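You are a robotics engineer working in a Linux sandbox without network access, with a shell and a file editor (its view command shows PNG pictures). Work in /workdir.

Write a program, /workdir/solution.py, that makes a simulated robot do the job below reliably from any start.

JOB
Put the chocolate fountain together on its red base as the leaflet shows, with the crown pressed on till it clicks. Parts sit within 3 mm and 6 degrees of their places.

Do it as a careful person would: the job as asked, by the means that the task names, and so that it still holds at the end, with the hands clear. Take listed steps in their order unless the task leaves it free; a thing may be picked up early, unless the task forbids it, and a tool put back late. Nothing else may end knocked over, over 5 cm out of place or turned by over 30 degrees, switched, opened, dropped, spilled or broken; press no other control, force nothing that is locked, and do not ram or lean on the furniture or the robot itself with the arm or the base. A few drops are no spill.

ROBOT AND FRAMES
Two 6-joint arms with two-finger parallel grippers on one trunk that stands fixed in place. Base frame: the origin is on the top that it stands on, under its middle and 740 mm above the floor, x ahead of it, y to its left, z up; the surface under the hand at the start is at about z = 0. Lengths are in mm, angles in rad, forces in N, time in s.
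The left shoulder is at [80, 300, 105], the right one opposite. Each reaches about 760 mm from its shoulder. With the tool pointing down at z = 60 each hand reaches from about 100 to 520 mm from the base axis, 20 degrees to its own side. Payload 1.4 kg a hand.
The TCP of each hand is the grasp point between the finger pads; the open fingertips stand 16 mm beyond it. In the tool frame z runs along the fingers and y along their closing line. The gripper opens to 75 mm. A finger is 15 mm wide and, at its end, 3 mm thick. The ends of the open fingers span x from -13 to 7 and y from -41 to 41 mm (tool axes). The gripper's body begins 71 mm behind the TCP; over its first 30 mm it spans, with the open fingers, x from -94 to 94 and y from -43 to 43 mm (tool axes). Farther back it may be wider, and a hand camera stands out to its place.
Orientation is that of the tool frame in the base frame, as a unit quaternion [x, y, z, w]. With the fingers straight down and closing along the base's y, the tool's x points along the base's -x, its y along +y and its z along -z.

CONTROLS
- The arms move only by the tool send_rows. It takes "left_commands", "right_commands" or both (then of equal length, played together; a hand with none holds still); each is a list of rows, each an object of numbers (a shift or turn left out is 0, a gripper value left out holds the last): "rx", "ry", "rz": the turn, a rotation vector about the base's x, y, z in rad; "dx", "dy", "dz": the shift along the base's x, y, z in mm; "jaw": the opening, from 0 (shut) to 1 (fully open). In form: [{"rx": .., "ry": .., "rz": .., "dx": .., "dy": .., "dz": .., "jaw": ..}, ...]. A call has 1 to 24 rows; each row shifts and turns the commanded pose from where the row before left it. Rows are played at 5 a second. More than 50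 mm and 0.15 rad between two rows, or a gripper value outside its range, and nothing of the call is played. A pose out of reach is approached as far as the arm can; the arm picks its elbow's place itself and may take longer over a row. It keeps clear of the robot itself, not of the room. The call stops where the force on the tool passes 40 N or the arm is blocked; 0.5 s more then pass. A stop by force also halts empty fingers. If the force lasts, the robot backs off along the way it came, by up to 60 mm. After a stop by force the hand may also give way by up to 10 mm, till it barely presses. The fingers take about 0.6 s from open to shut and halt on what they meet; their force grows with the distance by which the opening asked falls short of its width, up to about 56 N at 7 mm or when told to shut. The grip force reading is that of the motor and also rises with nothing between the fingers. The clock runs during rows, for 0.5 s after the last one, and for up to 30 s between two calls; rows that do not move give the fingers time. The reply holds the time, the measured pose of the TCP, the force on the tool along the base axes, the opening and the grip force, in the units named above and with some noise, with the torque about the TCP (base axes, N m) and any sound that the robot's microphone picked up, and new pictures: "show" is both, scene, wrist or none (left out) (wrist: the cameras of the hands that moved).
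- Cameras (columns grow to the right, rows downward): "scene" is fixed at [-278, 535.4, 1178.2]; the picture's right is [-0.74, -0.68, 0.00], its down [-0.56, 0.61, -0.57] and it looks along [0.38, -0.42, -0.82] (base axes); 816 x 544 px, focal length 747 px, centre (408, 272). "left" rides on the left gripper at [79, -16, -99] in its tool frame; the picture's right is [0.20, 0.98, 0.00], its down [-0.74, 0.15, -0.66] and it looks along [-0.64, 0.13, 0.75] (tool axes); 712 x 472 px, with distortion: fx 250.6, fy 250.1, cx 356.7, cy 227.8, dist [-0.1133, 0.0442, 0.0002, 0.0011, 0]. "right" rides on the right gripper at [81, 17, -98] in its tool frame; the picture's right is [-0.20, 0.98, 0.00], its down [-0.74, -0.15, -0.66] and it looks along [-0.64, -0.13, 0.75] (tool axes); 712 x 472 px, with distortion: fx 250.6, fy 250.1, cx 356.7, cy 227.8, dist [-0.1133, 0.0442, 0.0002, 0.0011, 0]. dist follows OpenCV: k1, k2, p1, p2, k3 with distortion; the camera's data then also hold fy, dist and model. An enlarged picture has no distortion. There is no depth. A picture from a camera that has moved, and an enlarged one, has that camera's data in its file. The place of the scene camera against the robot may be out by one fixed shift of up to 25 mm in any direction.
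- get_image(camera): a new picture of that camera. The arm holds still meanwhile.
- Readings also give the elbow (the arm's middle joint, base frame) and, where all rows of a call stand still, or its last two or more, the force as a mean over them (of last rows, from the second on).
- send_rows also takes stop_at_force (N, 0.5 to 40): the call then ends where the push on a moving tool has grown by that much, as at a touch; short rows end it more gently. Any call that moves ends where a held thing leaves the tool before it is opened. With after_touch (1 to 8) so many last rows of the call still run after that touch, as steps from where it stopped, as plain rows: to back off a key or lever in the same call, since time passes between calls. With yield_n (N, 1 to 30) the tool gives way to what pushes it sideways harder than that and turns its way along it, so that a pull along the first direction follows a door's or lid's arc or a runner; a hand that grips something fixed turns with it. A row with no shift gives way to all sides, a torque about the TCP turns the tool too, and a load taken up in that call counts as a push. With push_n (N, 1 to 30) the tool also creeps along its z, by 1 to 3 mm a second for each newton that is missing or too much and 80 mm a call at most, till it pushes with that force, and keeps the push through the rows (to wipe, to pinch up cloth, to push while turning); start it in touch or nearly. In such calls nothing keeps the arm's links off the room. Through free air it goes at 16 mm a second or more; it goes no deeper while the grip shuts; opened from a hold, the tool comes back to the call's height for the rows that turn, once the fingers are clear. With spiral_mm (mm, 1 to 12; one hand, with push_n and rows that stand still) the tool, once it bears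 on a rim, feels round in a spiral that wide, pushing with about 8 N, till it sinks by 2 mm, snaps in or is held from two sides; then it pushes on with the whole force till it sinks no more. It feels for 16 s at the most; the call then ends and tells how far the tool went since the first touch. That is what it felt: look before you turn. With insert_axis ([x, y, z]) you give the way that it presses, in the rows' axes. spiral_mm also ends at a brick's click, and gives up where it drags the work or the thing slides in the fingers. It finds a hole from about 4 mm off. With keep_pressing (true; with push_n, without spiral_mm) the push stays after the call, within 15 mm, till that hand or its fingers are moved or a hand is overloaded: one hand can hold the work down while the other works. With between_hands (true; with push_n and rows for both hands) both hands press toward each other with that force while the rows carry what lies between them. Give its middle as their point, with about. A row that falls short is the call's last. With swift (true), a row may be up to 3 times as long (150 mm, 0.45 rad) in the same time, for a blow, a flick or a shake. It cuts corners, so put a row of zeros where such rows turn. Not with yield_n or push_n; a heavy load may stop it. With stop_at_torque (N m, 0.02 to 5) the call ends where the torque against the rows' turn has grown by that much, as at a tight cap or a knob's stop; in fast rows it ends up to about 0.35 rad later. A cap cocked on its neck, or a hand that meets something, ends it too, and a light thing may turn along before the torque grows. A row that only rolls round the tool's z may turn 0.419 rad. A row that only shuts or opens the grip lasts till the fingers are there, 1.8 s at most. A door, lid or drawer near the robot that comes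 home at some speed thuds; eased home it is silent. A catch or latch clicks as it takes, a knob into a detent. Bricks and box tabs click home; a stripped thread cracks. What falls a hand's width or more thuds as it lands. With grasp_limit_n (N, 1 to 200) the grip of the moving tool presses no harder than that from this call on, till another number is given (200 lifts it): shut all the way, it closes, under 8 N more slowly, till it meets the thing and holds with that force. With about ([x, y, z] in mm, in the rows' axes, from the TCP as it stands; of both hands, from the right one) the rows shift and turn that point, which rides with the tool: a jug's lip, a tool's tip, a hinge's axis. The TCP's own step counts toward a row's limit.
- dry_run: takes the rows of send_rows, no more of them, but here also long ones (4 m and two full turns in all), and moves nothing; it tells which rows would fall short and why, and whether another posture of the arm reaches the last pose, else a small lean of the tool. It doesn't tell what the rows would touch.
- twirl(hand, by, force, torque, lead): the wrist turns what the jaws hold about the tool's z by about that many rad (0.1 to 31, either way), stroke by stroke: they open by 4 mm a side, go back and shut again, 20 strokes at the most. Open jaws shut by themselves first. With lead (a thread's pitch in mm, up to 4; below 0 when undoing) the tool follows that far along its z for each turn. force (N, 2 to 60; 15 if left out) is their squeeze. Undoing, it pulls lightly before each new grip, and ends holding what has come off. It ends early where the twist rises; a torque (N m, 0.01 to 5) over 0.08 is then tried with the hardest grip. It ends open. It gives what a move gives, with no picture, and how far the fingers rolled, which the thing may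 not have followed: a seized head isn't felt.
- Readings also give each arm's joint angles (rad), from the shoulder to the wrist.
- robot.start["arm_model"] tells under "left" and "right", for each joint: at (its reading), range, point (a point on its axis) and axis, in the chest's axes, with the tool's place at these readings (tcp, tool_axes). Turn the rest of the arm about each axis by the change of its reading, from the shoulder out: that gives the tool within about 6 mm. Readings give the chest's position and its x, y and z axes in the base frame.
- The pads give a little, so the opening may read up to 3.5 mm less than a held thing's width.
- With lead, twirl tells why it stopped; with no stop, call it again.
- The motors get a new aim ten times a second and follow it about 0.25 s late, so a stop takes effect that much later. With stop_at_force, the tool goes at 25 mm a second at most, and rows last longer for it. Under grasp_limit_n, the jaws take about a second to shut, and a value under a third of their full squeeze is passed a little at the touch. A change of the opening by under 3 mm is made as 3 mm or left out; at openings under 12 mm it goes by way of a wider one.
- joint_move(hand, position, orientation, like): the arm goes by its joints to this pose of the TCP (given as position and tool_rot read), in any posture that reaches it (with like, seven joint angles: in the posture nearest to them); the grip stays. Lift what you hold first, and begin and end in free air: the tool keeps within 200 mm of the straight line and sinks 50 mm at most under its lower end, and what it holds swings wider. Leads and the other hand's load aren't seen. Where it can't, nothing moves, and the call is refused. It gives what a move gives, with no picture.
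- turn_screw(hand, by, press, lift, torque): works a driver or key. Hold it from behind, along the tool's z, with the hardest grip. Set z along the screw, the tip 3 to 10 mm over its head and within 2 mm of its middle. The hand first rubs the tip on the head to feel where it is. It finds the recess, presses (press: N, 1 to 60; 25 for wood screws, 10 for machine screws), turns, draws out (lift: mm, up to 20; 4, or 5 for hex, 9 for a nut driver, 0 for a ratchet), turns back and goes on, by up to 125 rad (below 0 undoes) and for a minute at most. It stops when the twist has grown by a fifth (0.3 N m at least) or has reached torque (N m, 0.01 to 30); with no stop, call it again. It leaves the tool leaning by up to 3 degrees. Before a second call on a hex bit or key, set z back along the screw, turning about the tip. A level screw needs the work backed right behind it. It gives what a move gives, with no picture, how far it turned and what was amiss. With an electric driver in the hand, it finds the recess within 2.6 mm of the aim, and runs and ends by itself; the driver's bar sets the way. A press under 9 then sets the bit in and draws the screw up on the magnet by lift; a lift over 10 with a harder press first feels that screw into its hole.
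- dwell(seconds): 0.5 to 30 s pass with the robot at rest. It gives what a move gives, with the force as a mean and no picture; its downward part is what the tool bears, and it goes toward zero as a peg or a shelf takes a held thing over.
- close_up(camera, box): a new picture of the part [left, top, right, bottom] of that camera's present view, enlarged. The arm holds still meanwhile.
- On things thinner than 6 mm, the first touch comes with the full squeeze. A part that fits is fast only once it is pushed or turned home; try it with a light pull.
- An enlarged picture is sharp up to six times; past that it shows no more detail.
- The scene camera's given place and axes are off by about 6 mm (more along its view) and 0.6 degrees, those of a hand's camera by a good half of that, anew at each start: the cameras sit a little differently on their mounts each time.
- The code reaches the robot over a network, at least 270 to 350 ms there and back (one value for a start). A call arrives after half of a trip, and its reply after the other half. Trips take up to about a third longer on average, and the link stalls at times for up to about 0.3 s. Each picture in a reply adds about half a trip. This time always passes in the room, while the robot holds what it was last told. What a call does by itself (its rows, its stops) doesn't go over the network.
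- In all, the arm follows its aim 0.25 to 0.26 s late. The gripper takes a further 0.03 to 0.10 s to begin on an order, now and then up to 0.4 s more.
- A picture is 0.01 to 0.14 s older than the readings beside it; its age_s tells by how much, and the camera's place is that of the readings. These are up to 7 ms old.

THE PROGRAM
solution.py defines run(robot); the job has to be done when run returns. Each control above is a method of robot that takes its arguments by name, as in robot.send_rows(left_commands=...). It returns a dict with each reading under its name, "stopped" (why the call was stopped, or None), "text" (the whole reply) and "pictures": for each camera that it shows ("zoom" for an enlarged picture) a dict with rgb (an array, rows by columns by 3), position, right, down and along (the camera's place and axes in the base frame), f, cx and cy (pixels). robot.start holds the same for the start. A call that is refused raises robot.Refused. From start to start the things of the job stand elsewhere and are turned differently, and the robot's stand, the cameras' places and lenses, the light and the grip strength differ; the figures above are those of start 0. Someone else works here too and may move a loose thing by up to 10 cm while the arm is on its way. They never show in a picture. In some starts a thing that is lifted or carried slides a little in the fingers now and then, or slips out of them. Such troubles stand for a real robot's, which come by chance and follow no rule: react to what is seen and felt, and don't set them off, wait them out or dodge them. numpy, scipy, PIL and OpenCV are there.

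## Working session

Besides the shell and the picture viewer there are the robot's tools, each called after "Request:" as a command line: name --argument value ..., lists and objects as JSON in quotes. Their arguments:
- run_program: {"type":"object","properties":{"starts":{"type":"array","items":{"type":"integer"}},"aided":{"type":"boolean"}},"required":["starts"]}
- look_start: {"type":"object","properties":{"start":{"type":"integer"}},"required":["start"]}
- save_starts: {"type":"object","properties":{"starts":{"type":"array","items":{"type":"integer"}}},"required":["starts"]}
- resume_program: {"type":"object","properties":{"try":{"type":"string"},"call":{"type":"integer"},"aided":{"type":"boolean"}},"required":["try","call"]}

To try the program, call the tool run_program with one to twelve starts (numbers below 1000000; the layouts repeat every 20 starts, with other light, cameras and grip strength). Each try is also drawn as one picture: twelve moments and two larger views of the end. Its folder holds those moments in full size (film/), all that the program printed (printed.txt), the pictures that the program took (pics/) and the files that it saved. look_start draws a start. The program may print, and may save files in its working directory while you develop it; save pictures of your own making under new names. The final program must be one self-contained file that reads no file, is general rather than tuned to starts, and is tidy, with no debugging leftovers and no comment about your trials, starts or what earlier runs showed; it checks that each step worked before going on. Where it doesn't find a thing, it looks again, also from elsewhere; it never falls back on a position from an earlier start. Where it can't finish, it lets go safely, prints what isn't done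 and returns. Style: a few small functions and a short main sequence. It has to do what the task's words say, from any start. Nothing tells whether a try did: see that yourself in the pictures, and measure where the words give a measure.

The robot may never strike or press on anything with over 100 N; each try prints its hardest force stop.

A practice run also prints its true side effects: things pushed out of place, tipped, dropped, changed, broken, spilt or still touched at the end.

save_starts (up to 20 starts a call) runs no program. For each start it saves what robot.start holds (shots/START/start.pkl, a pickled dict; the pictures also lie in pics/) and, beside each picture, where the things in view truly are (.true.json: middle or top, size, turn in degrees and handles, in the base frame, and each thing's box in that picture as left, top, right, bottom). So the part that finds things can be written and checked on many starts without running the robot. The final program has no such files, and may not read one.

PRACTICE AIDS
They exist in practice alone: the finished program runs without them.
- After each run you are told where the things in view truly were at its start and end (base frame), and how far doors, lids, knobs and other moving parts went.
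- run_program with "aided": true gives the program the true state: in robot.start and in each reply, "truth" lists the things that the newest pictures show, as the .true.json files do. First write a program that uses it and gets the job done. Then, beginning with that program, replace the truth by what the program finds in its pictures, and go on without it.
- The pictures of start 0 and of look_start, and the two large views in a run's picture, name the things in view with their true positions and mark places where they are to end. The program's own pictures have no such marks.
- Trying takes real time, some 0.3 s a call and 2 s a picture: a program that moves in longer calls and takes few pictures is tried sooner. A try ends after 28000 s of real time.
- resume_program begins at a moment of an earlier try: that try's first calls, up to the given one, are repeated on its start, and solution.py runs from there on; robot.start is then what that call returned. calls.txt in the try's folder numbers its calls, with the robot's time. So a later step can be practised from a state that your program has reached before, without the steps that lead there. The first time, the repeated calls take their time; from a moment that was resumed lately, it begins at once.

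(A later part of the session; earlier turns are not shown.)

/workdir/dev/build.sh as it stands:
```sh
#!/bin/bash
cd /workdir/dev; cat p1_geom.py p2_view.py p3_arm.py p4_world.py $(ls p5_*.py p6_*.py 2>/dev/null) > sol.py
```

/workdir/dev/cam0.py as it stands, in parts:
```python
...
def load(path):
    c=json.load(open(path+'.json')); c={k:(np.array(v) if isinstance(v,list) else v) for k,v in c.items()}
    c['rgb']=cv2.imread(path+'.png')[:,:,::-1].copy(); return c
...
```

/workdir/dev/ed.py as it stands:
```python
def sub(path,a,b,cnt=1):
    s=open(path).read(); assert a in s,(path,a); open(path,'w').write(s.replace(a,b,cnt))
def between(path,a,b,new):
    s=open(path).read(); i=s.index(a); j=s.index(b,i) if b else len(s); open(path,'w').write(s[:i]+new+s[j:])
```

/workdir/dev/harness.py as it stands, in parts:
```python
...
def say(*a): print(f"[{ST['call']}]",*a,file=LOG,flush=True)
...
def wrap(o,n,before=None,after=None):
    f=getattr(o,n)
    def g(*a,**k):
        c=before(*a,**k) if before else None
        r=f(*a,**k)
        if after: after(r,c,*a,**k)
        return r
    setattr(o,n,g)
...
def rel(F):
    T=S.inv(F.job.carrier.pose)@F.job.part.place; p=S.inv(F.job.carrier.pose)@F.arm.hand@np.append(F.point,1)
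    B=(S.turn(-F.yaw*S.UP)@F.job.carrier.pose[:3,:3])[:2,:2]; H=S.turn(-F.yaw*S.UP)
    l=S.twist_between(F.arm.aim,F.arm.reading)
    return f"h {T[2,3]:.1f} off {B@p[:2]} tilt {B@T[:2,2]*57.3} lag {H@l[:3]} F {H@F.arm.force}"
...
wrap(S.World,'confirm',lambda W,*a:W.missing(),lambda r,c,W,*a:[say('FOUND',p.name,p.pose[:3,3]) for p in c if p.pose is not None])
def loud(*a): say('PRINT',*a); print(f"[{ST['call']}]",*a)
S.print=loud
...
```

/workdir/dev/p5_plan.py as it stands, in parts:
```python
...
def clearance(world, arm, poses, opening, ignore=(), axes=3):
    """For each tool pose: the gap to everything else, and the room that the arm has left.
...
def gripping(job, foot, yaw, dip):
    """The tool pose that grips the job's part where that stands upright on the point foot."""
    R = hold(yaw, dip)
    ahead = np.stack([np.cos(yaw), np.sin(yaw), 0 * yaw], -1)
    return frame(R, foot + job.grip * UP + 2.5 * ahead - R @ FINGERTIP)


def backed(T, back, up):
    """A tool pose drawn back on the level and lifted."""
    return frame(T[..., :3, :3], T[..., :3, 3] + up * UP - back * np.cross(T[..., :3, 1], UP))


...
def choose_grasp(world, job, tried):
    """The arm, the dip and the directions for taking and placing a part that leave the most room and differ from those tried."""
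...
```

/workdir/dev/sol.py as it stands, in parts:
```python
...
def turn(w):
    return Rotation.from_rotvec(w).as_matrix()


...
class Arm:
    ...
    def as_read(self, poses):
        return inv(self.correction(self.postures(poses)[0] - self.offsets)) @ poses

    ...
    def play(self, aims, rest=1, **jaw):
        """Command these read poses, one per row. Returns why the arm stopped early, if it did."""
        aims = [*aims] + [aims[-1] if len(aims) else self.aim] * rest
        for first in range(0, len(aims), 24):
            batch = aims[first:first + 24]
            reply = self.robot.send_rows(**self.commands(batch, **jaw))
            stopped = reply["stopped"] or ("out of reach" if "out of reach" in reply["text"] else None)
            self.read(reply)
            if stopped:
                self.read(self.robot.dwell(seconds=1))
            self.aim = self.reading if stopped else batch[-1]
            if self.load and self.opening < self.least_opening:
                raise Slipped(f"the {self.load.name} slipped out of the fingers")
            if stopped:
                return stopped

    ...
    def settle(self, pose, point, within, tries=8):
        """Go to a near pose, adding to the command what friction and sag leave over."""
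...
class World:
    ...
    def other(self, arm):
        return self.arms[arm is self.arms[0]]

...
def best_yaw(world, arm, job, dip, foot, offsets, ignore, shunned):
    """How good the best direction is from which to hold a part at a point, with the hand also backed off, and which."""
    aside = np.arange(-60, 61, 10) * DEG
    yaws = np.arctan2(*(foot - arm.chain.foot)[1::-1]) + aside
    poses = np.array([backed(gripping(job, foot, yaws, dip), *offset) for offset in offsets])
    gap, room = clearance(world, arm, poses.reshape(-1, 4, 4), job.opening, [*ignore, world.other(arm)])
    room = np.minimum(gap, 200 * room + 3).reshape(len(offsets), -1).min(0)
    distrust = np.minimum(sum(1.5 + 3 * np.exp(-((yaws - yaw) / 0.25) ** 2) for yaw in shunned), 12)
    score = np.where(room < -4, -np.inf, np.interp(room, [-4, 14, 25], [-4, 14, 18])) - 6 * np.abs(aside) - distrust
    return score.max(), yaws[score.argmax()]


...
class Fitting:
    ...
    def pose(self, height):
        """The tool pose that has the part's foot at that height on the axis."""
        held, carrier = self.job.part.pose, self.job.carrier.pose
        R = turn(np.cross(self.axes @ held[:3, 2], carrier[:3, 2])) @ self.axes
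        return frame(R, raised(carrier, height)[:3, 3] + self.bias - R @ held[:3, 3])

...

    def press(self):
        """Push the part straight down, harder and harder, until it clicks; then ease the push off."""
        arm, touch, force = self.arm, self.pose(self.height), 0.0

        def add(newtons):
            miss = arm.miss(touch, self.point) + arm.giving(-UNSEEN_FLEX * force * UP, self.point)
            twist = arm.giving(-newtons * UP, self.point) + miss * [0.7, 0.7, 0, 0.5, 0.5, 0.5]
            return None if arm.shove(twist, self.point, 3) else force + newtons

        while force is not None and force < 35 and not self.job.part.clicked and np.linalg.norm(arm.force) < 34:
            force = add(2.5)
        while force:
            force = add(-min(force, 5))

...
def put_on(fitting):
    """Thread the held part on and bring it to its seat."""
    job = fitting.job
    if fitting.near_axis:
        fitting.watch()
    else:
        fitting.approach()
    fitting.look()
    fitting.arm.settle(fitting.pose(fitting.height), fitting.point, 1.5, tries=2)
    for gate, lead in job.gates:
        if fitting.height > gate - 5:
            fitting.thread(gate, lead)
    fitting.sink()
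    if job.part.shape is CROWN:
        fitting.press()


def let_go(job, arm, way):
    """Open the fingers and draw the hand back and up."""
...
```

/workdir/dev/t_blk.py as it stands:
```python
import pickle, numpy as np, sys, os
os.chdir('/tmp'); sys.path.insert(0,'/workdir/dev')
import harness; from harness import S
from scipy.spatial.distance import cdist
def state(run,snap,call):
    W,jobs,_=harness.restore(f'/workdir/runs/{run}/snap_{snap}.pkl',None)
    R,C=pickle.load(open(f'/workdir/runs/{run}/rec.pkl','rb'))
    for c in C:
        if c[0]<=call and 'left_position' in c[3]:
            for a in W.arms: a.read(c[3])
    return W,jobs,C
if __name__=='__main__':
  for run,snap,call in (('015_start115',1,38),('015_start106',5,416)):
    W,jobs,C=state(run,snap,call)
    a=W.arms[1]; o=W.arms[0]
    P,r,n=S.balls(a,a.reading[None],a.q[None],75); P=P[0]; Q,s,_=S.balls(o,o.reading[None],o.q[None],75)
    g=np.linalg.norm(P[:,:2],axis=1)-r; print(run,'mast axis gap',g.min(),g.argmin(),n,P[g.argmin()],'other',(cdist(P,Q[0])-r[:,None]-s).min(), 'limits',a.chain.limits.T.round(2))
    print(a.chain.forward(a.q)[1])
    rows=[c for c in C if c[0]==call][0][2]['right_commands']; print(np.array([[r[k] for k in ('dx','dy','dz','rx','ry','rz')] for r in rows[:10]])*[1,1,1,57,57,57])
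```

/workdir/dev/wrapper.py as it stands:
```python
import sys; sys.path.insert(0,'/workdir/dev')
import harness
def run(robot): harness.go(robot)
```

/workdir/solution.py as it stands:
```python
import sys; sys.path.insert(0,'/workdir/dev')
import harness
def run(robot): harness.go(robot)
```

View /workdir/runs/017_start219/film.png

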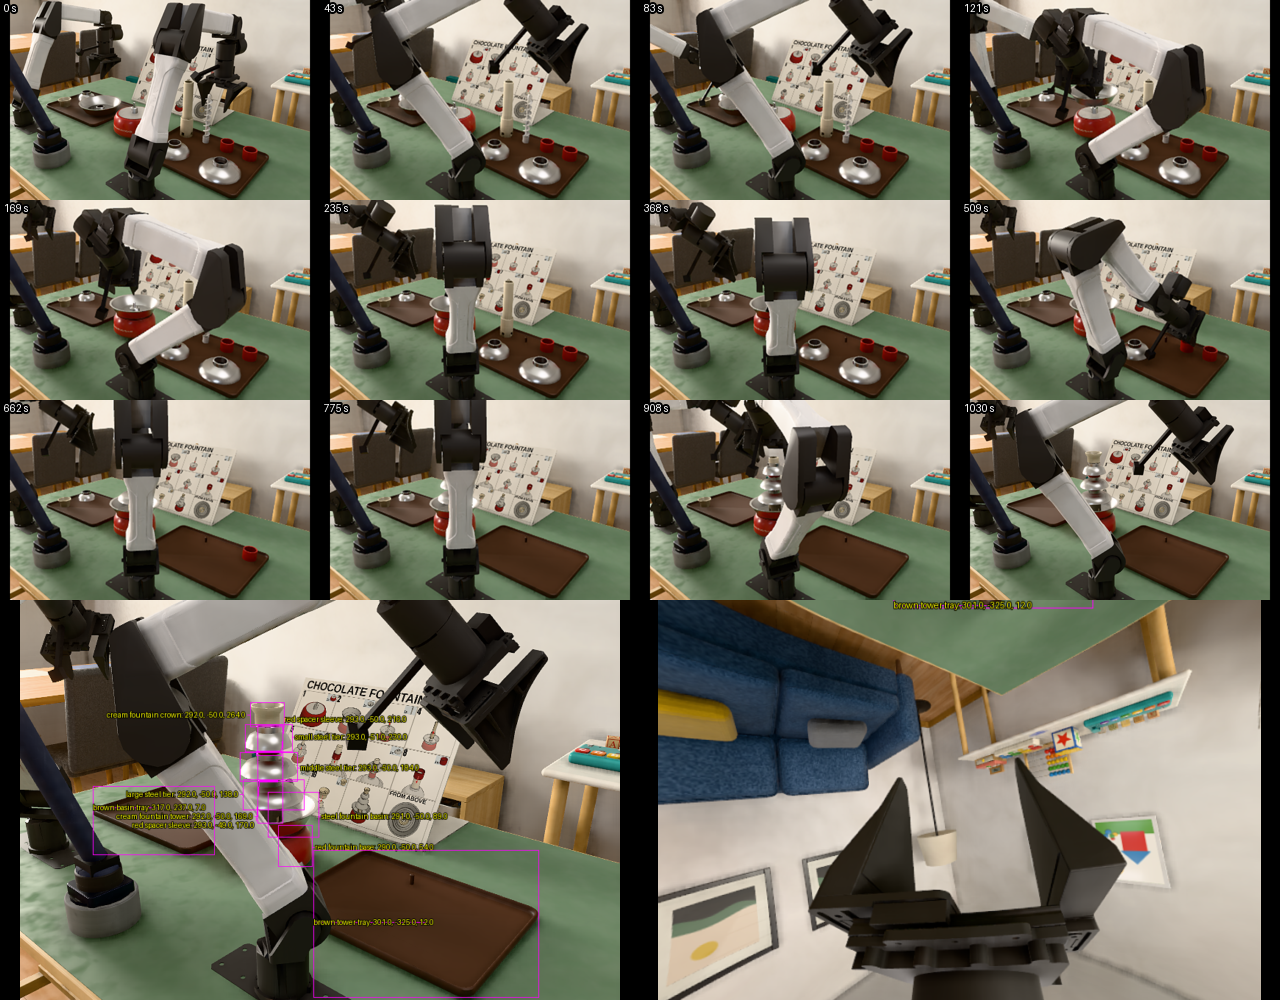

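```bash
cd /workdir/dev; python3 - <<E
import pickle,sys
sys.path.insert(0,'.')
import sol, numpy as np
REC,CALLS=pickle.load(open('../runs/012_start8/rec.pkl','rb'))
last={}
for c in CALLS:
    t=c[3].get('truth') or []
    ch=[]
    for k,x in enumerate(t):
        if 'tray' in x['name'] or 'leaflet' in x['name']: continue
        p=np.array(x['centre'])
        if np.hypot(p[0]-290,p[1]-100)>8: continue
        key=x['name'].split()[-1]+('' if 'tier' not in x['name'] else x['name'][0])
        if 'sleeve' in key and abs(p[2]-170)<1: key='sleeve1'
        v=(p[0]-290,p[1]-100,x['tilt'])
        if last.get(key)!=v: ch.append(f"{key} {v[0]:.0f},{v[1]:.0f} t{v[2]} z{p[2]:.0f}")
        last[key]=v
    if ch: print(c[0],c[1][:6],' | '.join(ch))
E
```

```text
195 send_r base 1,-1 t0 z54 | basin 0,0 t0 z89 | auger 1,-1 t0 z173
212 send_r tower 0,5 t0 z369
213 send_r tower -2,0 t1 z359
214 send_r tower -1,3 t1 z371
215 send_r tower -1,2 t1 z371
217 send_r tower -4,-3 t1 z357
218 send_r tower -1,-1 t1 z368
219 send_r tower -1,-1 t0 z361
222 send_r tower -1,0 t1 z369
223 send_r tower -3,-2 t0 z361
224 send_r tower -3,0 t1 z370
225 send_r tower -3,1 t0 z364
227 send_r tower -3,0 t0 z364
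228 send_r tower -4,-3 t1 z349
229 send_r tower -3,-2 t1 z338
230 send_r tower -3,-2 t0 z325
231 send_r tower -3,-1 t0 z313
232 send_r auger -1,-1 t1 z173
239 send_r tower -2,0 t0 z279
240 send_r tower -3,-1 t0 z280
241 send_r tower -3,-2 t0 z279
250 send_r tower -3,-1 t0 z268
254 send_r auger -1,0 t1 z173 | tower -2,0 t0 z252
255 send_r auger -1,0 t2 z173 | tower -3,0 t0 z241
256 send_r auger -2,0 t2 z173
257 send_r auger -1,0 t1 z173 | tower -2,0 t0 z218
258 send_r auger -2,-1 t2 z173 | tower -2,-1 t0 z204
259 send_r auger -1,-1 t1 z173
267 close_ tower -1,-1 t0 z191
269 send_r auger 1,-1 t0 z173 | tower 0,-2 t0 z191
270 send_r auger 0,-1 t0 z173 | tower 0,-3 t0 z189
276 send_r tower 0,-2 t1 z183
280 send_r basin 0,-1 t0 z89 | tower -1,-2 t1 z181
281 send_r tower 0,-2 t0 z179
289 send_r tower 0,-1 t1 z169
290 send_r basin 0,0 t0 z89
291 send_r tower 1,0 t0 z169
314 send_r tierl 0,0 t1 z300
315 send_r tierl 0,1 t1 z300
317 send_r tierl 1,0 t1 z300
319 close_ tierl 1,1 t1 z300
322 send_r tierl 0,1 t0 z269
323 send_r tierl -1,0 t0 z270
329 send_r tierl -1,-1 t0 z268
330 send_r tierl -2,-2 t0 z266
331 send_r tierl -1,-1 t0 z265
333 send_r tower 0,0 t0 z169
334 send_r tower 0,-1 t1 z169
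339 send_r tower 0,0 t0 z169
342 send_r tower 0,-1 t1 z169 | tierl 0,-1 t0 z217
343 send_r tower 0,0 t0 z169 | tierl -1,-1 t0 z207
344 send_r tower 0,-1 t1 z169
345 send_r tower 0,0 t0 z169 | tierl 0,-1 t0 z187
346 send_r tower 0,-1 t1 z169 | tierl -1,-1 t0 z176
347 send_r tower 0,-1 t0 z169 | tierl 0,-1 t0 z168
348 send_r tower 0,0 t0 z169
349 send_r tower 0,-1 t0 z169 | tierl -1,-1 t0 z149
350 send_r tierl 0,-1 t0 z149
352 send_r tierl 0,0 t0 z144
354 send_r tierl -1,0 t0 z139
379 send_r sleeve 3,0 t0 z301
380 send_r sleeve 0,-4 t1 z294
381 send_r sleeve 0,-2 t0 z300
382 send_r sleeve -1,-2 t0 z301
384 send_r sleeve -1,-3 t1 z296
387 send_r sleeve -1,-2 t0 z299
388 send_r sleeve -1,-2 t1 z283
396 send_r sleeve -1,-3 t1 z282
399 send_r sleeve -1,-2 t0 z280
401 send_r sleeve 0,-1 t1 z282
402 send_r sleeve -1,-2 t0 z279
403 send_r tower -1,-2 t1 z169 | tierl -1,-1 t1 z138 | sleeve -2,-3 t0 z276
409 send_r tower -1,-1 t0 z169 | tierl -1,-1 t0 z138 | sleeve -1,-2 t0 z260
410 send_r tower -1,-1 t1 z169 | tierl -1,-1 t1 z138 | sleeve -2,-2 t0 z249
413 send_r sleeve -2,-1 t0 z220
414 send_r tower -1,-1 t0 z169 | tierl -1,0 t0 z138
415 send_r auger 0,-1 t1 z173 | tower -1,-1 t1 z169 | tierl -1,-1 t1 z138 | sleeve -2,-2 t0 z201
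416 send_r auger 0,-1 t0 z173 | sleeve -2,-1 t0 z190
418 send_r sleeve -2,-2 t0 z178
419 send_r tower -1,-1 t0 z169 | tierl -1,-1 t0 z138 | sleeve -1,-1 t1 z180
421 send_r tower -1,-1 t1 z169 | tierl -1,-1 t1 z138 | sleeve -2,-2 t1 z178
424 send_r tower -1,-1 t0 z169 | tierl -1,-1 t0 z138 | sleeve -1,-1 t1 z171
426 send_r tower 0,0 t0 z169 | tierl -1,0 t0 z138 | sleeve1 -1,0 t1 z170
427 send_r tower 0,-1 t0 z169 | tierl 0,0 t0 z138 | sleeve1 -1,0 t0 z170
447 send_r tierm -1,-1 t1 z297
448 send_r tierm 0,2 t0 z296
449 send_r tierm -1,0 t0 z296
452 send_r tierm 0,1 t1 z304
453 send_r tierm -2,-2 t0 z294
454 send_r tierm 0,2 t2 z305
455 close_ tierm 0,2 t1 z305
457 send_r tierm -1,0 t0 z299
461 send_r tierm -4,-4 t1 z281
462 send_r tierm -3,-2 t1 z269
463 close_ tierm -3,-1 t1 z269
465 send_r tierm -2,-1 t1 z270
468 send_r tierm -1,-2 t1 z270
471 send_r tierm 0,0 t0 z268
472 send_r tierm -1,-1 t0 z268
474 send_r tierm -2,-2 t0 z264
476 send_r tierm -1,-1 t0 z261
477 send_r tierl -1,0 t0 z138
478 send_r sleeve1 -1,-1 t0 z170
480 send_r tierm -2,-1 t0 z254
481 close_ tierm -2,-2 t0 z254
483 send_r tierl 0,0 t0 z138 | sleeve1 0,0 t0 z170 | tierm 0,-2 t0 z244
486 send_r tierm -1,-2 t0 z214
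487 send_r tierm -1,-1 t0 z204
513 send_r sleeve 0,-1 t0 z298
514 send_r sleeve 0,-2 t1 z296
519 send_r sleeve -2,-3 t1 z283
522 send_r sleeve -2,-2 t1 z285
523 send_r sleeve -2,-1 t1 z286
526 send_r sleeve -3,-1 t1 z285
527 send_r sleeve -3,1 t1 z287
528 send_r sleeve -5,-2 t1 z281
531 send_r sleeve -5,-1 t1 z285
532 send_r sleeve -4,0 t1 z287
533 send_r sleeve -4,-1 t1 z285
534 send_r tower 0,0 t0 z169 | tierm 0,-1 t0 z184
535 send_r tower 0,-1 t0 z169 | tierm -1,-1 t0 z184 | sleeve -4,-1 t0 z279
536 send_r tower 0,0 t1 z169 | tierl 0,0 t1 z138 | tierm 0,0 t1 z184 | sleeve -3,0 t1 z279
537 send_r tower 0,0 t0 z169 | tierl 0,0 t0 z138 | tierm 0,-1 t0 z184
538 send_r auger 1,-1 t0 z173 | tower 1,0 t1 z169 | tierl 0,1 t1 z138 | tierm 0,0 t1 z184
539 send_r auger 0,-1 t0 z173
541 send_r auger 1,-1 t0 z173 | sleeve -2,0 t2 z279
542 send_r auger 0,-1 t0 z173 | tower 1,0 t0 z169 | tierl 0,0 t0 z138 | tierm 0,-1 t0 z184 | sleeve -3,-1 t1 z279
543 send_r tower 1,0 t1 z169 | tierl 0,0 t1 z138 | tierm 0,-1 t1 z184 | sleeve -3,0 t1 z279
544 send_r auger 1,0 t0 z173 | tower 1,1 t1 z169 | tierl 1,1 t1 z138 | tierm 0,0 t1 z184 | sleeve -2,1 t2 z279
545 send_r auger 1,-1 t0 z173 | tower 1,0 t1 z169 | tierl 1,0 t1 z138 | tierm 1,0 t1 z184 | sleeve -2,0 t2 z279
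546 send_r auger 0,-1 t0 z173 | tower 1,0 t0 z169 | tierl 0,0 t0 z138 | tierm 0,-1 t0 z184 | sleeve -2,-1 t1 z279
548 send_r auger 1,0 t0 z173 | tower 1,0 t1 z169 | tierl 1,1 t1 z138 | tierm 1,0 t1 z184 | sleeve -1,1 t2 z279
549 send_r auger 1,-1 t0 z173
550 send_r auger 0,-1 t0 z173 | tower 1,-1 t0 z169 | tierl 0,0 t0 z138 | tierm 0,-1 t0 z184 | sleeve -2,-1 t1 z279
551 send_r tower 1,0 t1 z169 | tierl 1,0 t1 z138 | tierm 1,-1 t1 z184 | sleeve -2,0 t2 z279
552 send_r tower 1,0 t0 z169 | tierl 1,0 t0 z138 | tierm 0,-1 t0 z184
554 send_r tower 1,0 t1 z169 | tierl 1,0 t1 z138 | tierm 1,-1 t1 z184
555 send_r tower 1,0 t0 z169 | tierl 1,0 t0 z138 | tierm 0,-1 t0 z184
556 send_r tierl 0,0 t0 z138 | sleeve -2,-1 t2 z279
557 send_r tower 1,0 t1 z169 | tierl 1,1 t1 z138 | tierm 1,0 t1 z184 | sleeve -2,0 t2 z279
558 send_r sleeve -1,1 t2 z279
559 send_r tower 0,-2 t1 z169 | tierl 0,-1 t1 z138 | tierm -1,-3 t1 z184 | sleeve -4,-3 t0 z280
562 send_r auger 0,-2 t1 z173 | tower 0,-3 t2 z170 | tierl 0,-2 t2 z139 | tierm -1,-5 t2 z185 | sleeve -4,-6 t1 z280
564 send_r tierm -1,-4 t2 z185 | sleeve -4,-5 t1 z280
567 send_r auger 0,-3 t2 z173 | tower 0,-4 t2 z170 | tierm -1,-5 t2 z185 | sleeve -3,-7 t1 z280
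568 send_r auger -1,-3 t2 z173 | tower -2,-4 t3 z170 | tierl -1,-2 t3 z139 | tierm -3,-5 t3 z185
571 close_ tierl -1,-3 t3 z139
572 send_r auger 0,-1 t1 z173 | tower 0,-1 t0 z169 | tierl 0,0 t0 z138 | tierm -1,-2 t0 z184
573 send_r auger 1,-1 t0 z173 | tower 0,0 t0 z169 | tierm 0,-1 t0 z184 | sleeve -3,-6 t1 z279
574 send_r sleeve -2,-5 t1 z286
577 send_r sleeve -2,-4 t1 z285
578 send_r sleeve -2,-5 t1 z280
579 send_r sleeve -1,-4 t1 z279
580 send_r auger 1,0 t0 z173 | tower 1,1 t1 z169 | tierl 1,1 t1 z138 | tierm 0,0 t1 z184 | sleeve 0,-1 t1 z279
581 send_r auger 1,-1 t0 z173 | tower 1,0 t1 z169 | sleeve 0,-2 t1 z279
582 send_r tower 1,0 t0 z169 | tierl 1,0 t0 z138 | tierm 0,0 t0 z184 | sleeve 0,-3 t1 z279
583 send_r tower 0,-1 t0 z169 | tierl 0,0 t0 z138 | tierm -1,-2 t0 z184 | sleeve -1,-4 t1 z279
584 send_r tower 1,0 t0 z169 | tierm 0,-1 t0 z184 | sleeve 0,-2 t2 z279
585 send_r tower 0,0 t0 z169
586 send_r tower 0,-1 t0 z169 | sleeve -1,-3 t1 z279
587 send_r tower 1,0 t0 z169 | sleeve 0,-2 t2 z279
588 send_r tower 0,0 t0 z169 | sleeve -1,-3 t1 z279
591 send_r tower 1,0 t1 z169 | tierl 1,1 t1 z138 | tierm 0,0 t1 z184 | sleeve 0,-1 t2 z279
592 send_r tower 1,1 t1 z169
593 send_r tower 1,0 t1 z169 | tierl 0,1 t1 z138
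594 send_r auger 0,-2 t1 z173 | tower -1,-3 t2 z170 | tierl -1,-2 t2 z139 | tierm -2,-4 t2 z185
597 send_r auger 1,-1 t0 z173 | tower 0,0 t0 z169 | tierl 0,0 t0 z138 | tierm 0,-1 t0 z184 | sleeve -3,-7 t2 z280
598 send_r auger 1,0 t0 z173 | tower 1,0 t0 z169
600 close_ tower 0,0 t0 z169
601 send_r sleeve -2,-4 t1 z281
602 send_r sleeve -1,-1 t0 z288
603 send_r sleeve -2,-3 t1 z281
606 send_r sleeve -1,0 t1 z289
607 send_r sleeve -3,-3 t1 z279
608 send_r sleeve -2,0 t1 z290
611 send_r sleeve -3,-2 t1 z281
612 send_r sleeve -3,-1 t0 z284
613 send_r sleeve -4,-2 t1 z280
614 send_r tower 0,-1 t0 z169 | sleeve -3,-1 t1 z279
615 send_r tower 1,0 t0 z169 | sleeve -3,-1 t0 z279
616 send_r tower 1,1 t1 z169 | tierl 1,1 t1 z138 | tierm 1,0 t1 z184 | sleeve -2,0 t1 z279
617 send_r tower 1,0 t0 z169 | tierl 0,0 t0 z138 | tierm 0,-1 t0 z184
618 send_r tower 1,0 t1 z169 | tierl 1,1 t1 z138 | tierm 1,0 t1 z184 | sleeve -1,0 t1 z279
619 send_r tower 1,0 t0 z169 | tierl 1,0 t0 z138 | tierm 0,-1 t0 z184 | sleeve -2,-2 t1 z279
620 send_r tower 2,1 t1 z169 | tierl 1,1 t1 z138 | tierm 1,0 t1 z184 | sleeve -1,0 t1 z279
621 send_r tower 1,0 t1 z169 | tierl 1,0 t1 z138 | sleeve -1,-1 t1 z279
622 send_r tower 1,0 t0 z169 | tierl 1,0 t0 z138 | tierm 1,-1 t0 z184 | sleeve -2,-1 t1 z279
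623 send_r tower 2,1 t1 z169 | tierl 1,1 t1 z138 | tierm 1,0 t1 z184 | sleeve -1,1 t2 z279
624 send_r tower 1,0 t1 z169 | sleeve -2,0 t1 z279
625 send_r tower 1,0 t0 z169 | tierl 1,0 t0 z138 | tierm 0,-1 t0 z184 | sleeve -2,-1 t1 z279
626 send_r tower 2,1 t1 z169 | tierl 1,1 t1 z138 | tierm 1,0 t1 z184 | sleeve -1,0 t2 z279
627 send_r tower 1,0 t1 z169 | sleeve -2,0 t1 z279
628 send_r tower 2,0 t1 z169 | sleeve -1,0 t1 z279
629 send_r tower 2,1 t1 z169 | sleeve -1,0 t2 z279
631 send_r tower 2,0 t1 z169 | tierl 1,0 t1 z138
632 send_r tower 2,0 t0 z169 | tierl 1,0 t0 z138 | tierm 1,-1 t0 z184 | sleeve -1,-1 t2 z279
633 send_r tower 1,0 t0 z169 | sleeve -1,-1 t1 z279
634 send_r tower 2,0 t0 z169
635 send_r tower 2,0 t1 z169 | tierl 1,1 t1 z138 | tierm 1,0 t1 z184 | sleeve -1,0 t2 z279
638 send_r tower 2,1 t1 z169 | sleeve 0,1 t2 z279
639 send_r tower 2,0 t1 z169 | sleeve 0,0 t2 z279
640 send_r tower 2,1 t1 z169 | sleeve 0,1 t2 z279
642 send_r auger 0,-1 t1 z173 | tower 0,-2 t1 z169 | tierl 0,-1 t1 z138 | tierm -1,-3 t1 z184 | sleeve -4,-4 t0 z280
645 send_r auger 0,-2 t1 z173 | tower 0,-3 t2 z170 | tierl 0,-2 t2 z139 | tierm -1,-4 t2 z185 | sleeve -4,-6 t1 z280
646 send_r sleeve -4,-5 t1 z280
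647 send_r auger 1,-1 t0 z173 | tower 1,-2 t1 z169 | tierl 0,-1 t1 z138 | tierm 0,-3 t1 z184 | sleeve -3,-4 t1 z280
648 close_ tower 0,-2 t1 z169
650 send_r auger 1,-3 t1 z173 | tower 1,-4 t2 z170 | tierl 0,-2 t2 z139 | tierm 0,-5 t2 z185 | sleeve -2,-7 t1 z280
651 send_r auger 1,-2 t1 z173 | tower 1,-3 t2 z170
655 send_r tower 1,-3 t1 z169 | tierl 1,-2 t1 z138 | tierm 1,-4 t1 z184 | sleeve -1,-6 t1 z280
656 send_r auger 1,-1 t0 z173 | tower 1,-1 t0 z169 | tierl 0,0 t0 z138 | tierm 0,-1 t0 z184 | sleeve -1,-7 t1 z282
657 send_r auger 1,0 t0 z173
660 send_r sleeve 0,-6 t1 z282
661 send_r sleeve 0,-5 t1 z279
662 send_r sleeve -1,-4 t0 z283
664 send_r sleeve -1,-5 t0 z281
665 send_r sleeve -1,-4 t0 z279
666 send_r sleeve -1,-4 t1 z279
667 send_r sleeve 0,-3 t1 z279
670 send_r tower 1,0 t0 z169 | tierl 1,0 t0 z138 | sleeve 0,-2 t2 z279
671 send_r tower 1,-1 t0 z169 | tierl 0,0 t0 z138 | sleeve 0,-3 t1 z279
673 send_r tower 1,0 t1 z169 | tierl 1,0 t1 z138 | tierm 1,0 t1 z184 | sleeve 1,-2 t2 z279
674 send_r tower 1,-1 t0 z169 | tierl 0,0 t0 z138 | tierm 0,-1 t0 z184 | sleeve 0,-3 t1 z279
675 send_r tower 1,0 t0 z169 | tierl 1,0 t0 z138 | sleeve 0,-2 t2 z279
676 send_r sleeve 0,-3 t2 z279
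677 send_r tower 1,0 t1 z169 | tierl 1,1 t1 z138 | tierm 1,0 t1 z184 | sleeve 1,-1 t2 z279
678 send_r tower 1,0 t0 z169 | tierl 1,0 t0 z138 | tierm 1,-1 t0 z184 | sleeve 1,-2 t2 z278
679 send_r tierm 0,-1 t0 z184 | sleeve 0,-3 t2 z279
681 send_r sleeve 1,-2 t2 z278
682 send_r tower 1,0 t1 z169 | tierl 1,1 t1 z138 | tierm 1,0 t1 z184 | sleeve 1,-1 t2 z278
683 send_r tower 1,0 t0 z169 | tierl 0,0 t0 z138 | tierm 0,-1 t0 z184 | sleeve 0,-3 t2 z278
684 send_r tower 1,0 t1 z169 | tierl 1,1 t1 z138 | tierm 1,0 t1 z184 | sleeve 1,-1 t2 z278
685 send_r tower 1,0 t0 z169 | tierl 0,0 t0 z138 | tierm 0,-1 t0 z184 | sleeve 0,-3 t2 z278
687 send_r tower 1,1 t1 z169 | tierl 1,1 t1 z138 | tierm 1,0 t1 z184 | sleeve 1,-1 t2 z278
688 send_r auger 0,-2 t2 z173 | tower -1,-3 t2 z170 | tierl -1,-2 t2 z139 | tierm -2,-5 t2 z185
690 close_ tower -1,-4 t2 z170
691 send_r auger 0,-1 t0 z173 | tower 0,-2 t1 z169 | tierl 0,-1 t1 z138 | tierm -1,-3 t1 z184 | sleeve -1,-5 t1 z280
692 send_r auger 1,-1 t0 z173
693 send_r auger 0,-1 t1 z173 | sleeve -2,-6 t1 z280
694 close_ tower 0,-3 t1 z169
695 close_ tierl 0,-2 t1 z138 | tierm -1,-4 t1 z184
696 send_r auger 0,-1 t0 z173 | tower 1,-1 t0 z169 | tierl 0,0 t0 z138 | tierm 0,-1 t0 z184 | sleeve -2,-7 t1 z282
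697 send_r auger 1,-1 t0 z173
698 send_r sleeve -1,-5 t0 z282
699 send_r sleeve -1,-4 t0 z284
700 send_r sleeve -1,-5 t0 z281
701 send_r sleeve 0,-4 t0 z279
702 send_r tierm 0,-2 t0 z184 | sleeve 0,-3 t1 z279
703 send_r tierm 0,-1 t0 z184
706 send_r sleeve 0,-4 t1 z280
707 send_r tower 1,0 t1 z169 | tierl 1,0 t1 z138 | tierm 0,-1 t1 z184 | sleeve 0,-3 t1 z279
708 send_r tower 0,-2 t1 z169 | tierl 0,-1 t1 z138 | tierm 0,-2 t1 z184 | sleeve -1,-4 t1 z278
709 send_r auger 0,-1 t0 z173 | tierm 0,-3 t1 z184
710 send_r auger 0,-2 t1 z173 | tower 0,-3 t2 z170 | tierl 0,-2 t2 z139 | tierm -1,-4 t2 z185 | sleeve -2,-6 t0 z270
711 send_r tower -1,-3 t2 z170 | sleeve -2,-6 t1 z269
714 send_r sleeve -1,-5 t1 z256
715 send_r tierl -1,-2 t2 z139 | sleeve -2,-6 t1 z246
716 send_r tierm -2,-4 t2 z185 | sleeve -2,-5 t1 z236
717 send_r tierm -2,-3 t2 z185 | sleeve -2,-4 t1 z226
718 send_r tower -1,-3 t1 z170 | tierl -1,-1 t1 z139 | tierm -2,-3 t1 z184 | sleeve -2,-4 t0 z224
719 send_r tower -1,-3 t2 z170 | tierl -1,-2 t2 z139 | tierm -2,-3 t2 z185 | sleeve -2,-4 t1 z222
720 send_r tower -1,-2 t1 z169 | tierl -1,-1 t1 z139 | tierm -2,-3 t1 z184
721 send_r auger 0,-1 t1 z173 | sleeve -2,-3 t0 z218
722 send_r auger 1,-1 t0 z173 | tower 0,-1 t1 z169 | tierl 0,-1 t1 z138 | tierm -1,-2 t1 z184 | sleeve -1,-2 t1 z216
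723 send_r tower 0,-1 t0 z169 | tierl 0,-1 t0 z138 | tierm -1,-2 t0 z184
724 send_r tierm -1,-2 t1 z184
725 send_r tierl 0,0 t0 z138 | tierm 0,-1 t0 z184 | sleeve 0,-1 t0 z216
746 send_r tiers 1,-3 t1 z297
747 send_r tiers 2,-3 t1 z298
750 send_r tiers 1,-3 t0 z298
751 send_r tiers 0,-3 t0 z299
754 send_r tiers -1,-2 t0 z298
755 send_r tiers -1,-1 t1 z285
757 send_r tiers 0,-2 t0 z271
758 send_r tiers -1,-2 t0 z268
759 close_ tiers 0,-2 t0 z268
761 send_r tiers -1,-1 t0 z269
762 send_r tiers -1,0 t0 z267
764 send_r tiers 0,0 t0 z264
765 send_r tiers -1,-1 t0 z263
769 send_r tiers 0,0 t0 z254
771 close_ tiers 0,-1 t0 z254
772 send_r tiers 0,0 t0 z245
774 send_r tiers 0,-1 t0 z235
775 send_r tiers 0,0 t0 z232
776 send_r tiers 0,-1 t0 z230
802 send_r crown -4,2 t1 z295
803 send_r crown 1,-2 t0 z296
809 send_r crown 1,-2 t1 z285
812 send_r crown 0,0 t0 z285
825 send_r crown 1,0 t0 z267
826 send_r crown 0,0 t0 z266
827 send_r sleeve 0,-2 t0 z216 | crown 1,-1 t0 z265
828 send_r tower 1,-1 t0 z169 | tierl 0,-1 t0 z138 | tierm 0,-2 t0 z184 | sleeve 1,-2 t0 z216 | tiers 1,-2 t0 z230 | crown 2,-2 t1 z266
829 send_r tower 1,-2 t1 z169 | tierl 1,-1 t1 z138 | tierm 1,-2 t1 z184 | sleeve 1,-2 t1 z216 | tiers 2,-2 t1 z230
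831 send_r auger 1,-1 t1 z173 | tower 2,-2 t1 z169 | tierm 2,-2 t1 z184 | sleeve 2,-3 t1 z216 | tiers 3,-3 t1 z230 | crown 3,-3 t1 z266
832 send_r auger 1,-1 t0 z173 | tiers 3,-2 t1 z230
833 send_r tower 1,-2 t1 z169 | tierm 1,-1 t1 z184 | sleeve 2,-2 t1 z216 | tiers 2,-1 t1 z230 | crown 2,-2 t1 z265
834 send_r tower 2,-2 t1 z169 | tierm 2,-2 t1 z184 | sleeve 3,-2 t1 z216 | tiers 3,-2 t1 z230 | crown 3,-3 t1 z265
835 send_r tower 1,-2 t1 z169 | tierm 2,-1 t1 z184 | sleeve 2,-2 t1 z216 | tiers 3,-1 t1 z230 | crown 2,-2 t1 z265
836 send_r tower 2,-2 t1 z169 | tierm 2,-2 t1 z184 | sleeve 3,-2 t1 z216 | tiers 3,-2 t1 z230 | crown 3,-3 t1 z265
837 send_r auger 1,-1 t1 z173 | sleeve 3,-3 t1 z216 | tiers 3,-3 t1 z230 | crown 3,-4 t1 z265
838 send_r auger 1,-1 t0 z173 | sleeve 3,-2 t1 z216 | tiers 3,-2 t1 z230
839 send_r basin 1,0 t0 z89 | auger 1,-1 t1 z173 | sleeve 3,-3 t1 z216 | tiers 3,-3 t1 z230
840 send_r auger 1,-1 t0 z173 | sleeve 3,-2 t1 z216 | tiers 3,-2 t1 z230 | crown 3,-3 t1 z265
843 send_r auger -1,0 t1 z173 | tower -2,1 t2 z170 | tierl -1,1 t2 z139 | tierm -2,1 t2 z184 | sleeve -3,2 t2 z216 | tiers -3,2 t2 z230 | crown -4,2 t3 z267
844 send_r auger 1,-1 t0 z173 | tower 1,-1 t0 z169 | tierl 1,0 t0 z138 | tierm 1,0 t0 z184 | sleeve 1,0 t0 z216 | tiers 1,0 t0 z230 | crown 1,-1 t0 z265
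```

```bash
cd /workdir/dev; mkdir -p old/v5; cp p*.py sol.py harness.py old/v5/; python3 - <<'E'
from ed import *
sub('p3_arm.py','''        """Command these read poses, one per row. Returns why the arm stopped early, if it did."""
''','''        """Command these read poses, one per row. Returns why the arm stopped short of them, if it did."""
''')
sub('p3_arm.py','''            if stopped:
                return stopped
''','''            if stopped and ("blocked" not in stopped or np.linalg.norm((batch[-1] - self.reading)[:3, 3]) > 12):
                return stopped
''')
sub('p5_plan.py','''    """How good the best direction is from which to hold a part at a point, with the hand also backed off, and which."""
''','''    """How good the best direction is from which to hold a part at a point, with the hand also backed off, and which.

    Postures in which the hand lies far from where it is read count as bad: the robot takes them for blocked."""
''')
sub('p5_plan.py','''    score = np.where(room''','''    distrust += 2 * np.maximum(np.linalg.norm((arm.as_read(poses) - poses)[..., :3, 3], axis=-1).max(0) - 43, 0)
    score = np.where(room''')
sub('p6_job.py','''    def press(self):''','''    def centre(self):
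        """Take the push off the seated part, which has bent the wrist forward, and bring it back onto the axis."""
        self.arm.settle(self.pose(max(self.height, self.job.seat) + 1), self.point, 0.6, tries=4)

    def press(self):''')
sub('p6_job.py','''        fitting.press()
''','''        fitting.press()
    else:
        fitting.centre()
''')
sub('harness.py','''def loud(*a):''','''KEYS=('basin','auger','large','middle','small','sleeve','crown','tower')
def mark(tag,F):
    t=CALLS[-1][3].get('truth')
    if not t or F.job.carrier.name=='spot': return
    base=[x for x in t if x['name'].endswith(' base')]
    if base: ST['base']=np.array(base[0]['centre'])
    if 'base' not in ST: return
    H=S.turn(-F.yaw*S.UP); out={}
    for x in t:
        if 'tray' in x['name']: continue
        d=np.array(x['centre'])-ST['base']
        for k in KEYS:
            if k in x['name'] and np.hypot(*d[:2])<15: out[k+('1' if k=='sleeve' and d[2]<120 else '')]=(*(H@d)[:2].round(1).tolist(),x['tilt'])
    say('MARK',repr((tag,F.job.part.name,F.arm.side,round(F.yaw*57.3),out)))
wrap(S.Fitting,'sink',lambda F:mark('threaded',F),lambda r,c,F:mark('sunk',F))
wrap(S.Fitting,'lower',None,lambda r,c,F,end,*a:mark('near',F) if end==F.job.seat+8 and a[0]==10 else None)
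for n in ('centre','press'):
    if hasattr(S.Fitting,n): wrap(S.Fitting,n,None,lambda r,c,F:(mark('centred',F),say('  centred',rel(F))))
wrap(S,'leave',None,lambda r,c,F:mark('left',F))
def loud(*a):''')
E
bash build.sh; cat t_sim.py | head -60; timeout 500 python3 t_sim.py "range(117,123)" n 2>&1 | tail -12
```

```text
"""kinematic dry run of the whole job on true places"""
from tools import *
import sol as S, sys
from sol import *
OUT=[]; CUR={}
S.Arm.reaches=lambda s,p:s.postures(p)[1].min()>-0.02
def play(s,aims,rest=1,jaw=None):
    if len(aims): s.aim=s.reading=aims[-1]; s.q=s.chain.solve(s.reading)[0]; CUR['rows']+=len(aims)
    if jaw is not None: s.opening=jaw*75 or CUR['job'].width
S.Arm.play=play
S.World.picture=lambda *a:None
S.World.observe=lambda *a:{}
S.World.shake=lambda *a:None
S.sight=lambda *a:True
S.Fitting.press=lambda F:setattr(F.job.part,'clicked',True)
S.Fitting.thread=lambda F,g,l:F.arm.shove(F.arm.miss(F.pose(F.job.seat),np.zeros(3)))
def sees(W,arm,view): return not arm.load
S.sees_stack=sees
fol=S.Arm.follow
def follow(s,poses,pace=28.):
    W=CUR['W']; name=sys._getframe(1).f_code.co_name; up=sys._getframe(2).f_code.co_name
    if name=='travel':
        gap,room=clearance(W,s,poses,s.opening)
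        if gap.min()<8 or room.min()<0: OUT.append(f"{CUR['job'].part.name}/{up}/{s.side[0]} gap {gap.min():.0f}@{gap.argmin()}/{len(gap)} room {room.min():.2f}")
    return fol(s,poses,pace)
S.Arm.follow=follow
sv=S.side_views
def side(*a):
    n=0
    for r in sv(*a):
        if n: OUT.append(CUR['job'].part.name+' next SIDE')
        n+=1; yield r
    OUT.append(CUR['job'].part.name+' NO SIDE')
S.side_views=side
cg=S.choose_grasp
def choose(W,j,t):
    g=cg(W,j,t); PL.append(f"{g.arm.side[0]}{g.dip/DEG:.0f}/{g.take_yaw/DEG:.0f}"); return g
S.choose_grasp=choose; PL=[]
S.print=lambda *a:OUT.append(f"{CUR['job'].part.name} !{a[0]}")
def trial(st,seed=None,noise=None):
    PL.clear(); ng=np.random.default_rng(noise); shift=np.r_[ng.normal(size=2)*[9,4],0]*(noise is not None)
    start=pickle.load(open(f'/workdir/shots/{st}/start.pkl','rb'))
    class R: pass
    R.start=start; base,jobs=leaflet(); W=World(R,[base]+[j.part for j in jobs]); tr=truth(st); OUT.clear(); CUR.update(W=W,rows=0)
    for p in W.parts:
        k=[i for i,(n,x) in enumerate(tr) if n in p.name][0]; W.put(p,frame(p=tr.pop(k)[1]+shift),spread(1,1,1))
    for a in W.arms if noise is not None else []: a.offsets=ng.normal(size=6)*np.array([.7,1.3,1.3,2.5,2.5,2.5])*DEG*0.8; a.shift=ng.normal(size=3)*3
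    for a in W.arms: a.aim=a.reading=a.as_read(outlook(a,-35,220,290,45)[None])[0]; a.q=a.chain.solve(a.reading)[0]; a.force=np.zeros(3)
    t=time.time(); g=np.random.default_rng(seed); sides=''
    for j in jobs:
        CUR['job']=j
        if seed is not None:
            for _ in range(100):
                a=g.uniform(0,6.3); d=g.uniform(40,100); T=nudged(j.part.pose,np.r_[d*np.cos(a),d*np.sin(a),0,0,0,0])
                if 160<T[0,3]<440 and all(np.linalg.norm((o.pose-T)[:2,3])>o.shape.radius+j.part.shape.radius+25 for o in W.parts if o is not j.part): j.part.pose=T; break
        at=j.part.pose[:2,3].round(); S.survey=lambda W:None
        if not assemble(W,j): OUT[:]=[*dict.fromkeys(OUT),f"{j.part.name} FAIL at {at}"]
        W.put(j.part,raised(j.carrier.pose,j.seat),spread(1,1,1),carrier=j.carrier)
        for a in W.arms: a.load=None
    print(st,int(base.pose[1,3]),f"{time.time()-t:.0f}s rows {CUR['rows']}",' '.join(PL),'|','; '.join(OUT),flush=True)
    here, J = self.jacobian(q)
              ~~~~~~~~~~~~~^^^
  File "/workdir/dev/sol.py", line 501, in jacobian
    T, points, axes = self.forward(q)
                      ~~~~~~~~~~~~^^^
  File "/workdir/dev/sol.py", line 496, in forward
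    R = turn((q[..., k:k + 1] - self.rest[k]) * axis)
  File "/workdir/dev/sol.py", line 57, in turn
    return Rotation.from_rotvec(w).as_matrix()
           ~~~~~~~~~~~~~~~~~~~~^^^
  File "scipy/spatial/transform/_rotation.pyx", line 1280, in scipy.spatial.transform._rotation.Rotation.from_rotvec
ValueError: Expected `rot_vec` to have shape (3,) or (N, 3), got (3, 13, 3)
```

```bash
cd /workdir/dev; python3 - <<'E'
from ed import *
between('p5_plan.py','    poses = np.array([backed(gripping(job, foot, yaws, dip), *offset) for offset in offsets])','    return score.max(), yaws','''    poses = np.concatenate([backed(gripping(job, foot, yaws, dip), *offset) for offset in offsets])
    gap, room = clearance(world, arm, poses, job.opening, [*ignore, world.other(arm)])
    room = np.minimum(gap, 200 * room + 3).reshape(len(offsets), -1).min(0)
    astray = np.linalg.norm((arm.as_read(poses) - poses)[:, :3, 3], axis=1).reshape(len(offsets), -1).max(0)
    distrust = np.minimum(sum(1.5 + 3 * np.exp(-((yaws - yaw) / 0.25) ** 2) for yaw in shunned), 12)
    score = np.where(room < -4, -np.inf, np.interp(room, [-4, 14, 25], [-4, 14, 18]))
    score -= 6 * np.abs(aside) + distrust + 2 * np.maximum(astray - 43, 0)
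''')
E
sed -n '/^def best_yaw/,/^def choose/p' p5_plan.py; bash build.sh; timeout 500 python3 t_sim.py "range(117,121)" n 2>&1 | tail -12;  python3 - <<E
import t_blk
from t_blk import S,np
for snap in range(2,10):
  W,jobs,C=t_blk.state('017_start215',snap,10000)
  g=S.choose_grasp(W,jobs[snap-1],[]); print(jobs[snap-1].part.name,g.arm.side,(np.array(g[1:])*57.3).round())
E
```

```text
def best_yaw(world, arm, job, dip, foot, offsets, ignore, shunned):
    """How good the best direction is from which to hold a part at a point, with the hand also backed off, and which.

    Postures in which the hand lies far from where it is read count as bad: the robot takes them for blocked."""
    aside = np.arange(-60, 61, 10) * DEG
    yaws = np.arctan2(*(foot - arm.chain.foot)[1::-1]) + aside
    poses = np.concatenate([backed(gripping(job, foot, yaws, dip), *offset) for offset in offsets])
    gap, room = clearance(world, arm, poses, job.opening, [*ignore, world.other(arm)])
    room = np.minimum(gap, 200 * room + 3).reshape(len(offsets), -1).min(0)
    astray = np.linalg.norm((arm.as_read(poses) - poses)[:, :3, 3], axis=1).reshape(len(offsets), -1).max(0)
    distrust = np.minimum(sum(1.5 + 3 * np.exp(-((yaws - yaw) / 0.25) ** 2) for yaw in shunned), 12)
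    score = np.where(room < -4, -np.inf, np.interp(room, [-4, 14, 25], [-4, 14, 18]))
    score -= 6 * np.abs(aside) + distrust + 2 * np.maximum(astray - 43, 0)
    return score.max(), yaws[score.argmax()]


def choose_grasp(world, job, tried):
17 153 7s rows 1374 l42/29 r36/34 r29/43 r33/-13 l37/-86 l37/-40 l41/-59 l37/45 l47/58 | auger next SIDE
18 151 5s rows 1342 l42/37 r36/34 r29/43 r33/67 l37/-86 l37/-41 l41/-60 l37/38 l47/52 | 
19 -42 6s rows 1285 l42/-25 r36/33 r29/47 r33/-56 r37/-11 r37/-33 r41/-23 l37/39 l47/53 | 
0 -46 7s rows 1253 l42/-6 r36/33 r29/46 r33/33 r37/-11 r37/-34 r41/-23 l37/38 l47/54 | 
auger left [ 31.   4. -63.]
tower left [ 29. -11. -63.]
large tier left [ 33. -52. -63.]
first sleeve right [ 37.  45. 102.]
middle tier left [ 37. -46. -42.]
second sleeve left [ 38. -64. -42.]
small tier left [ 37.  32. -42.]
crown left [ 52.  26. -43.]
```

```bash
cd /workdir/dev; cp wrapper.py ../solution.py
```

```text
(no output)
```

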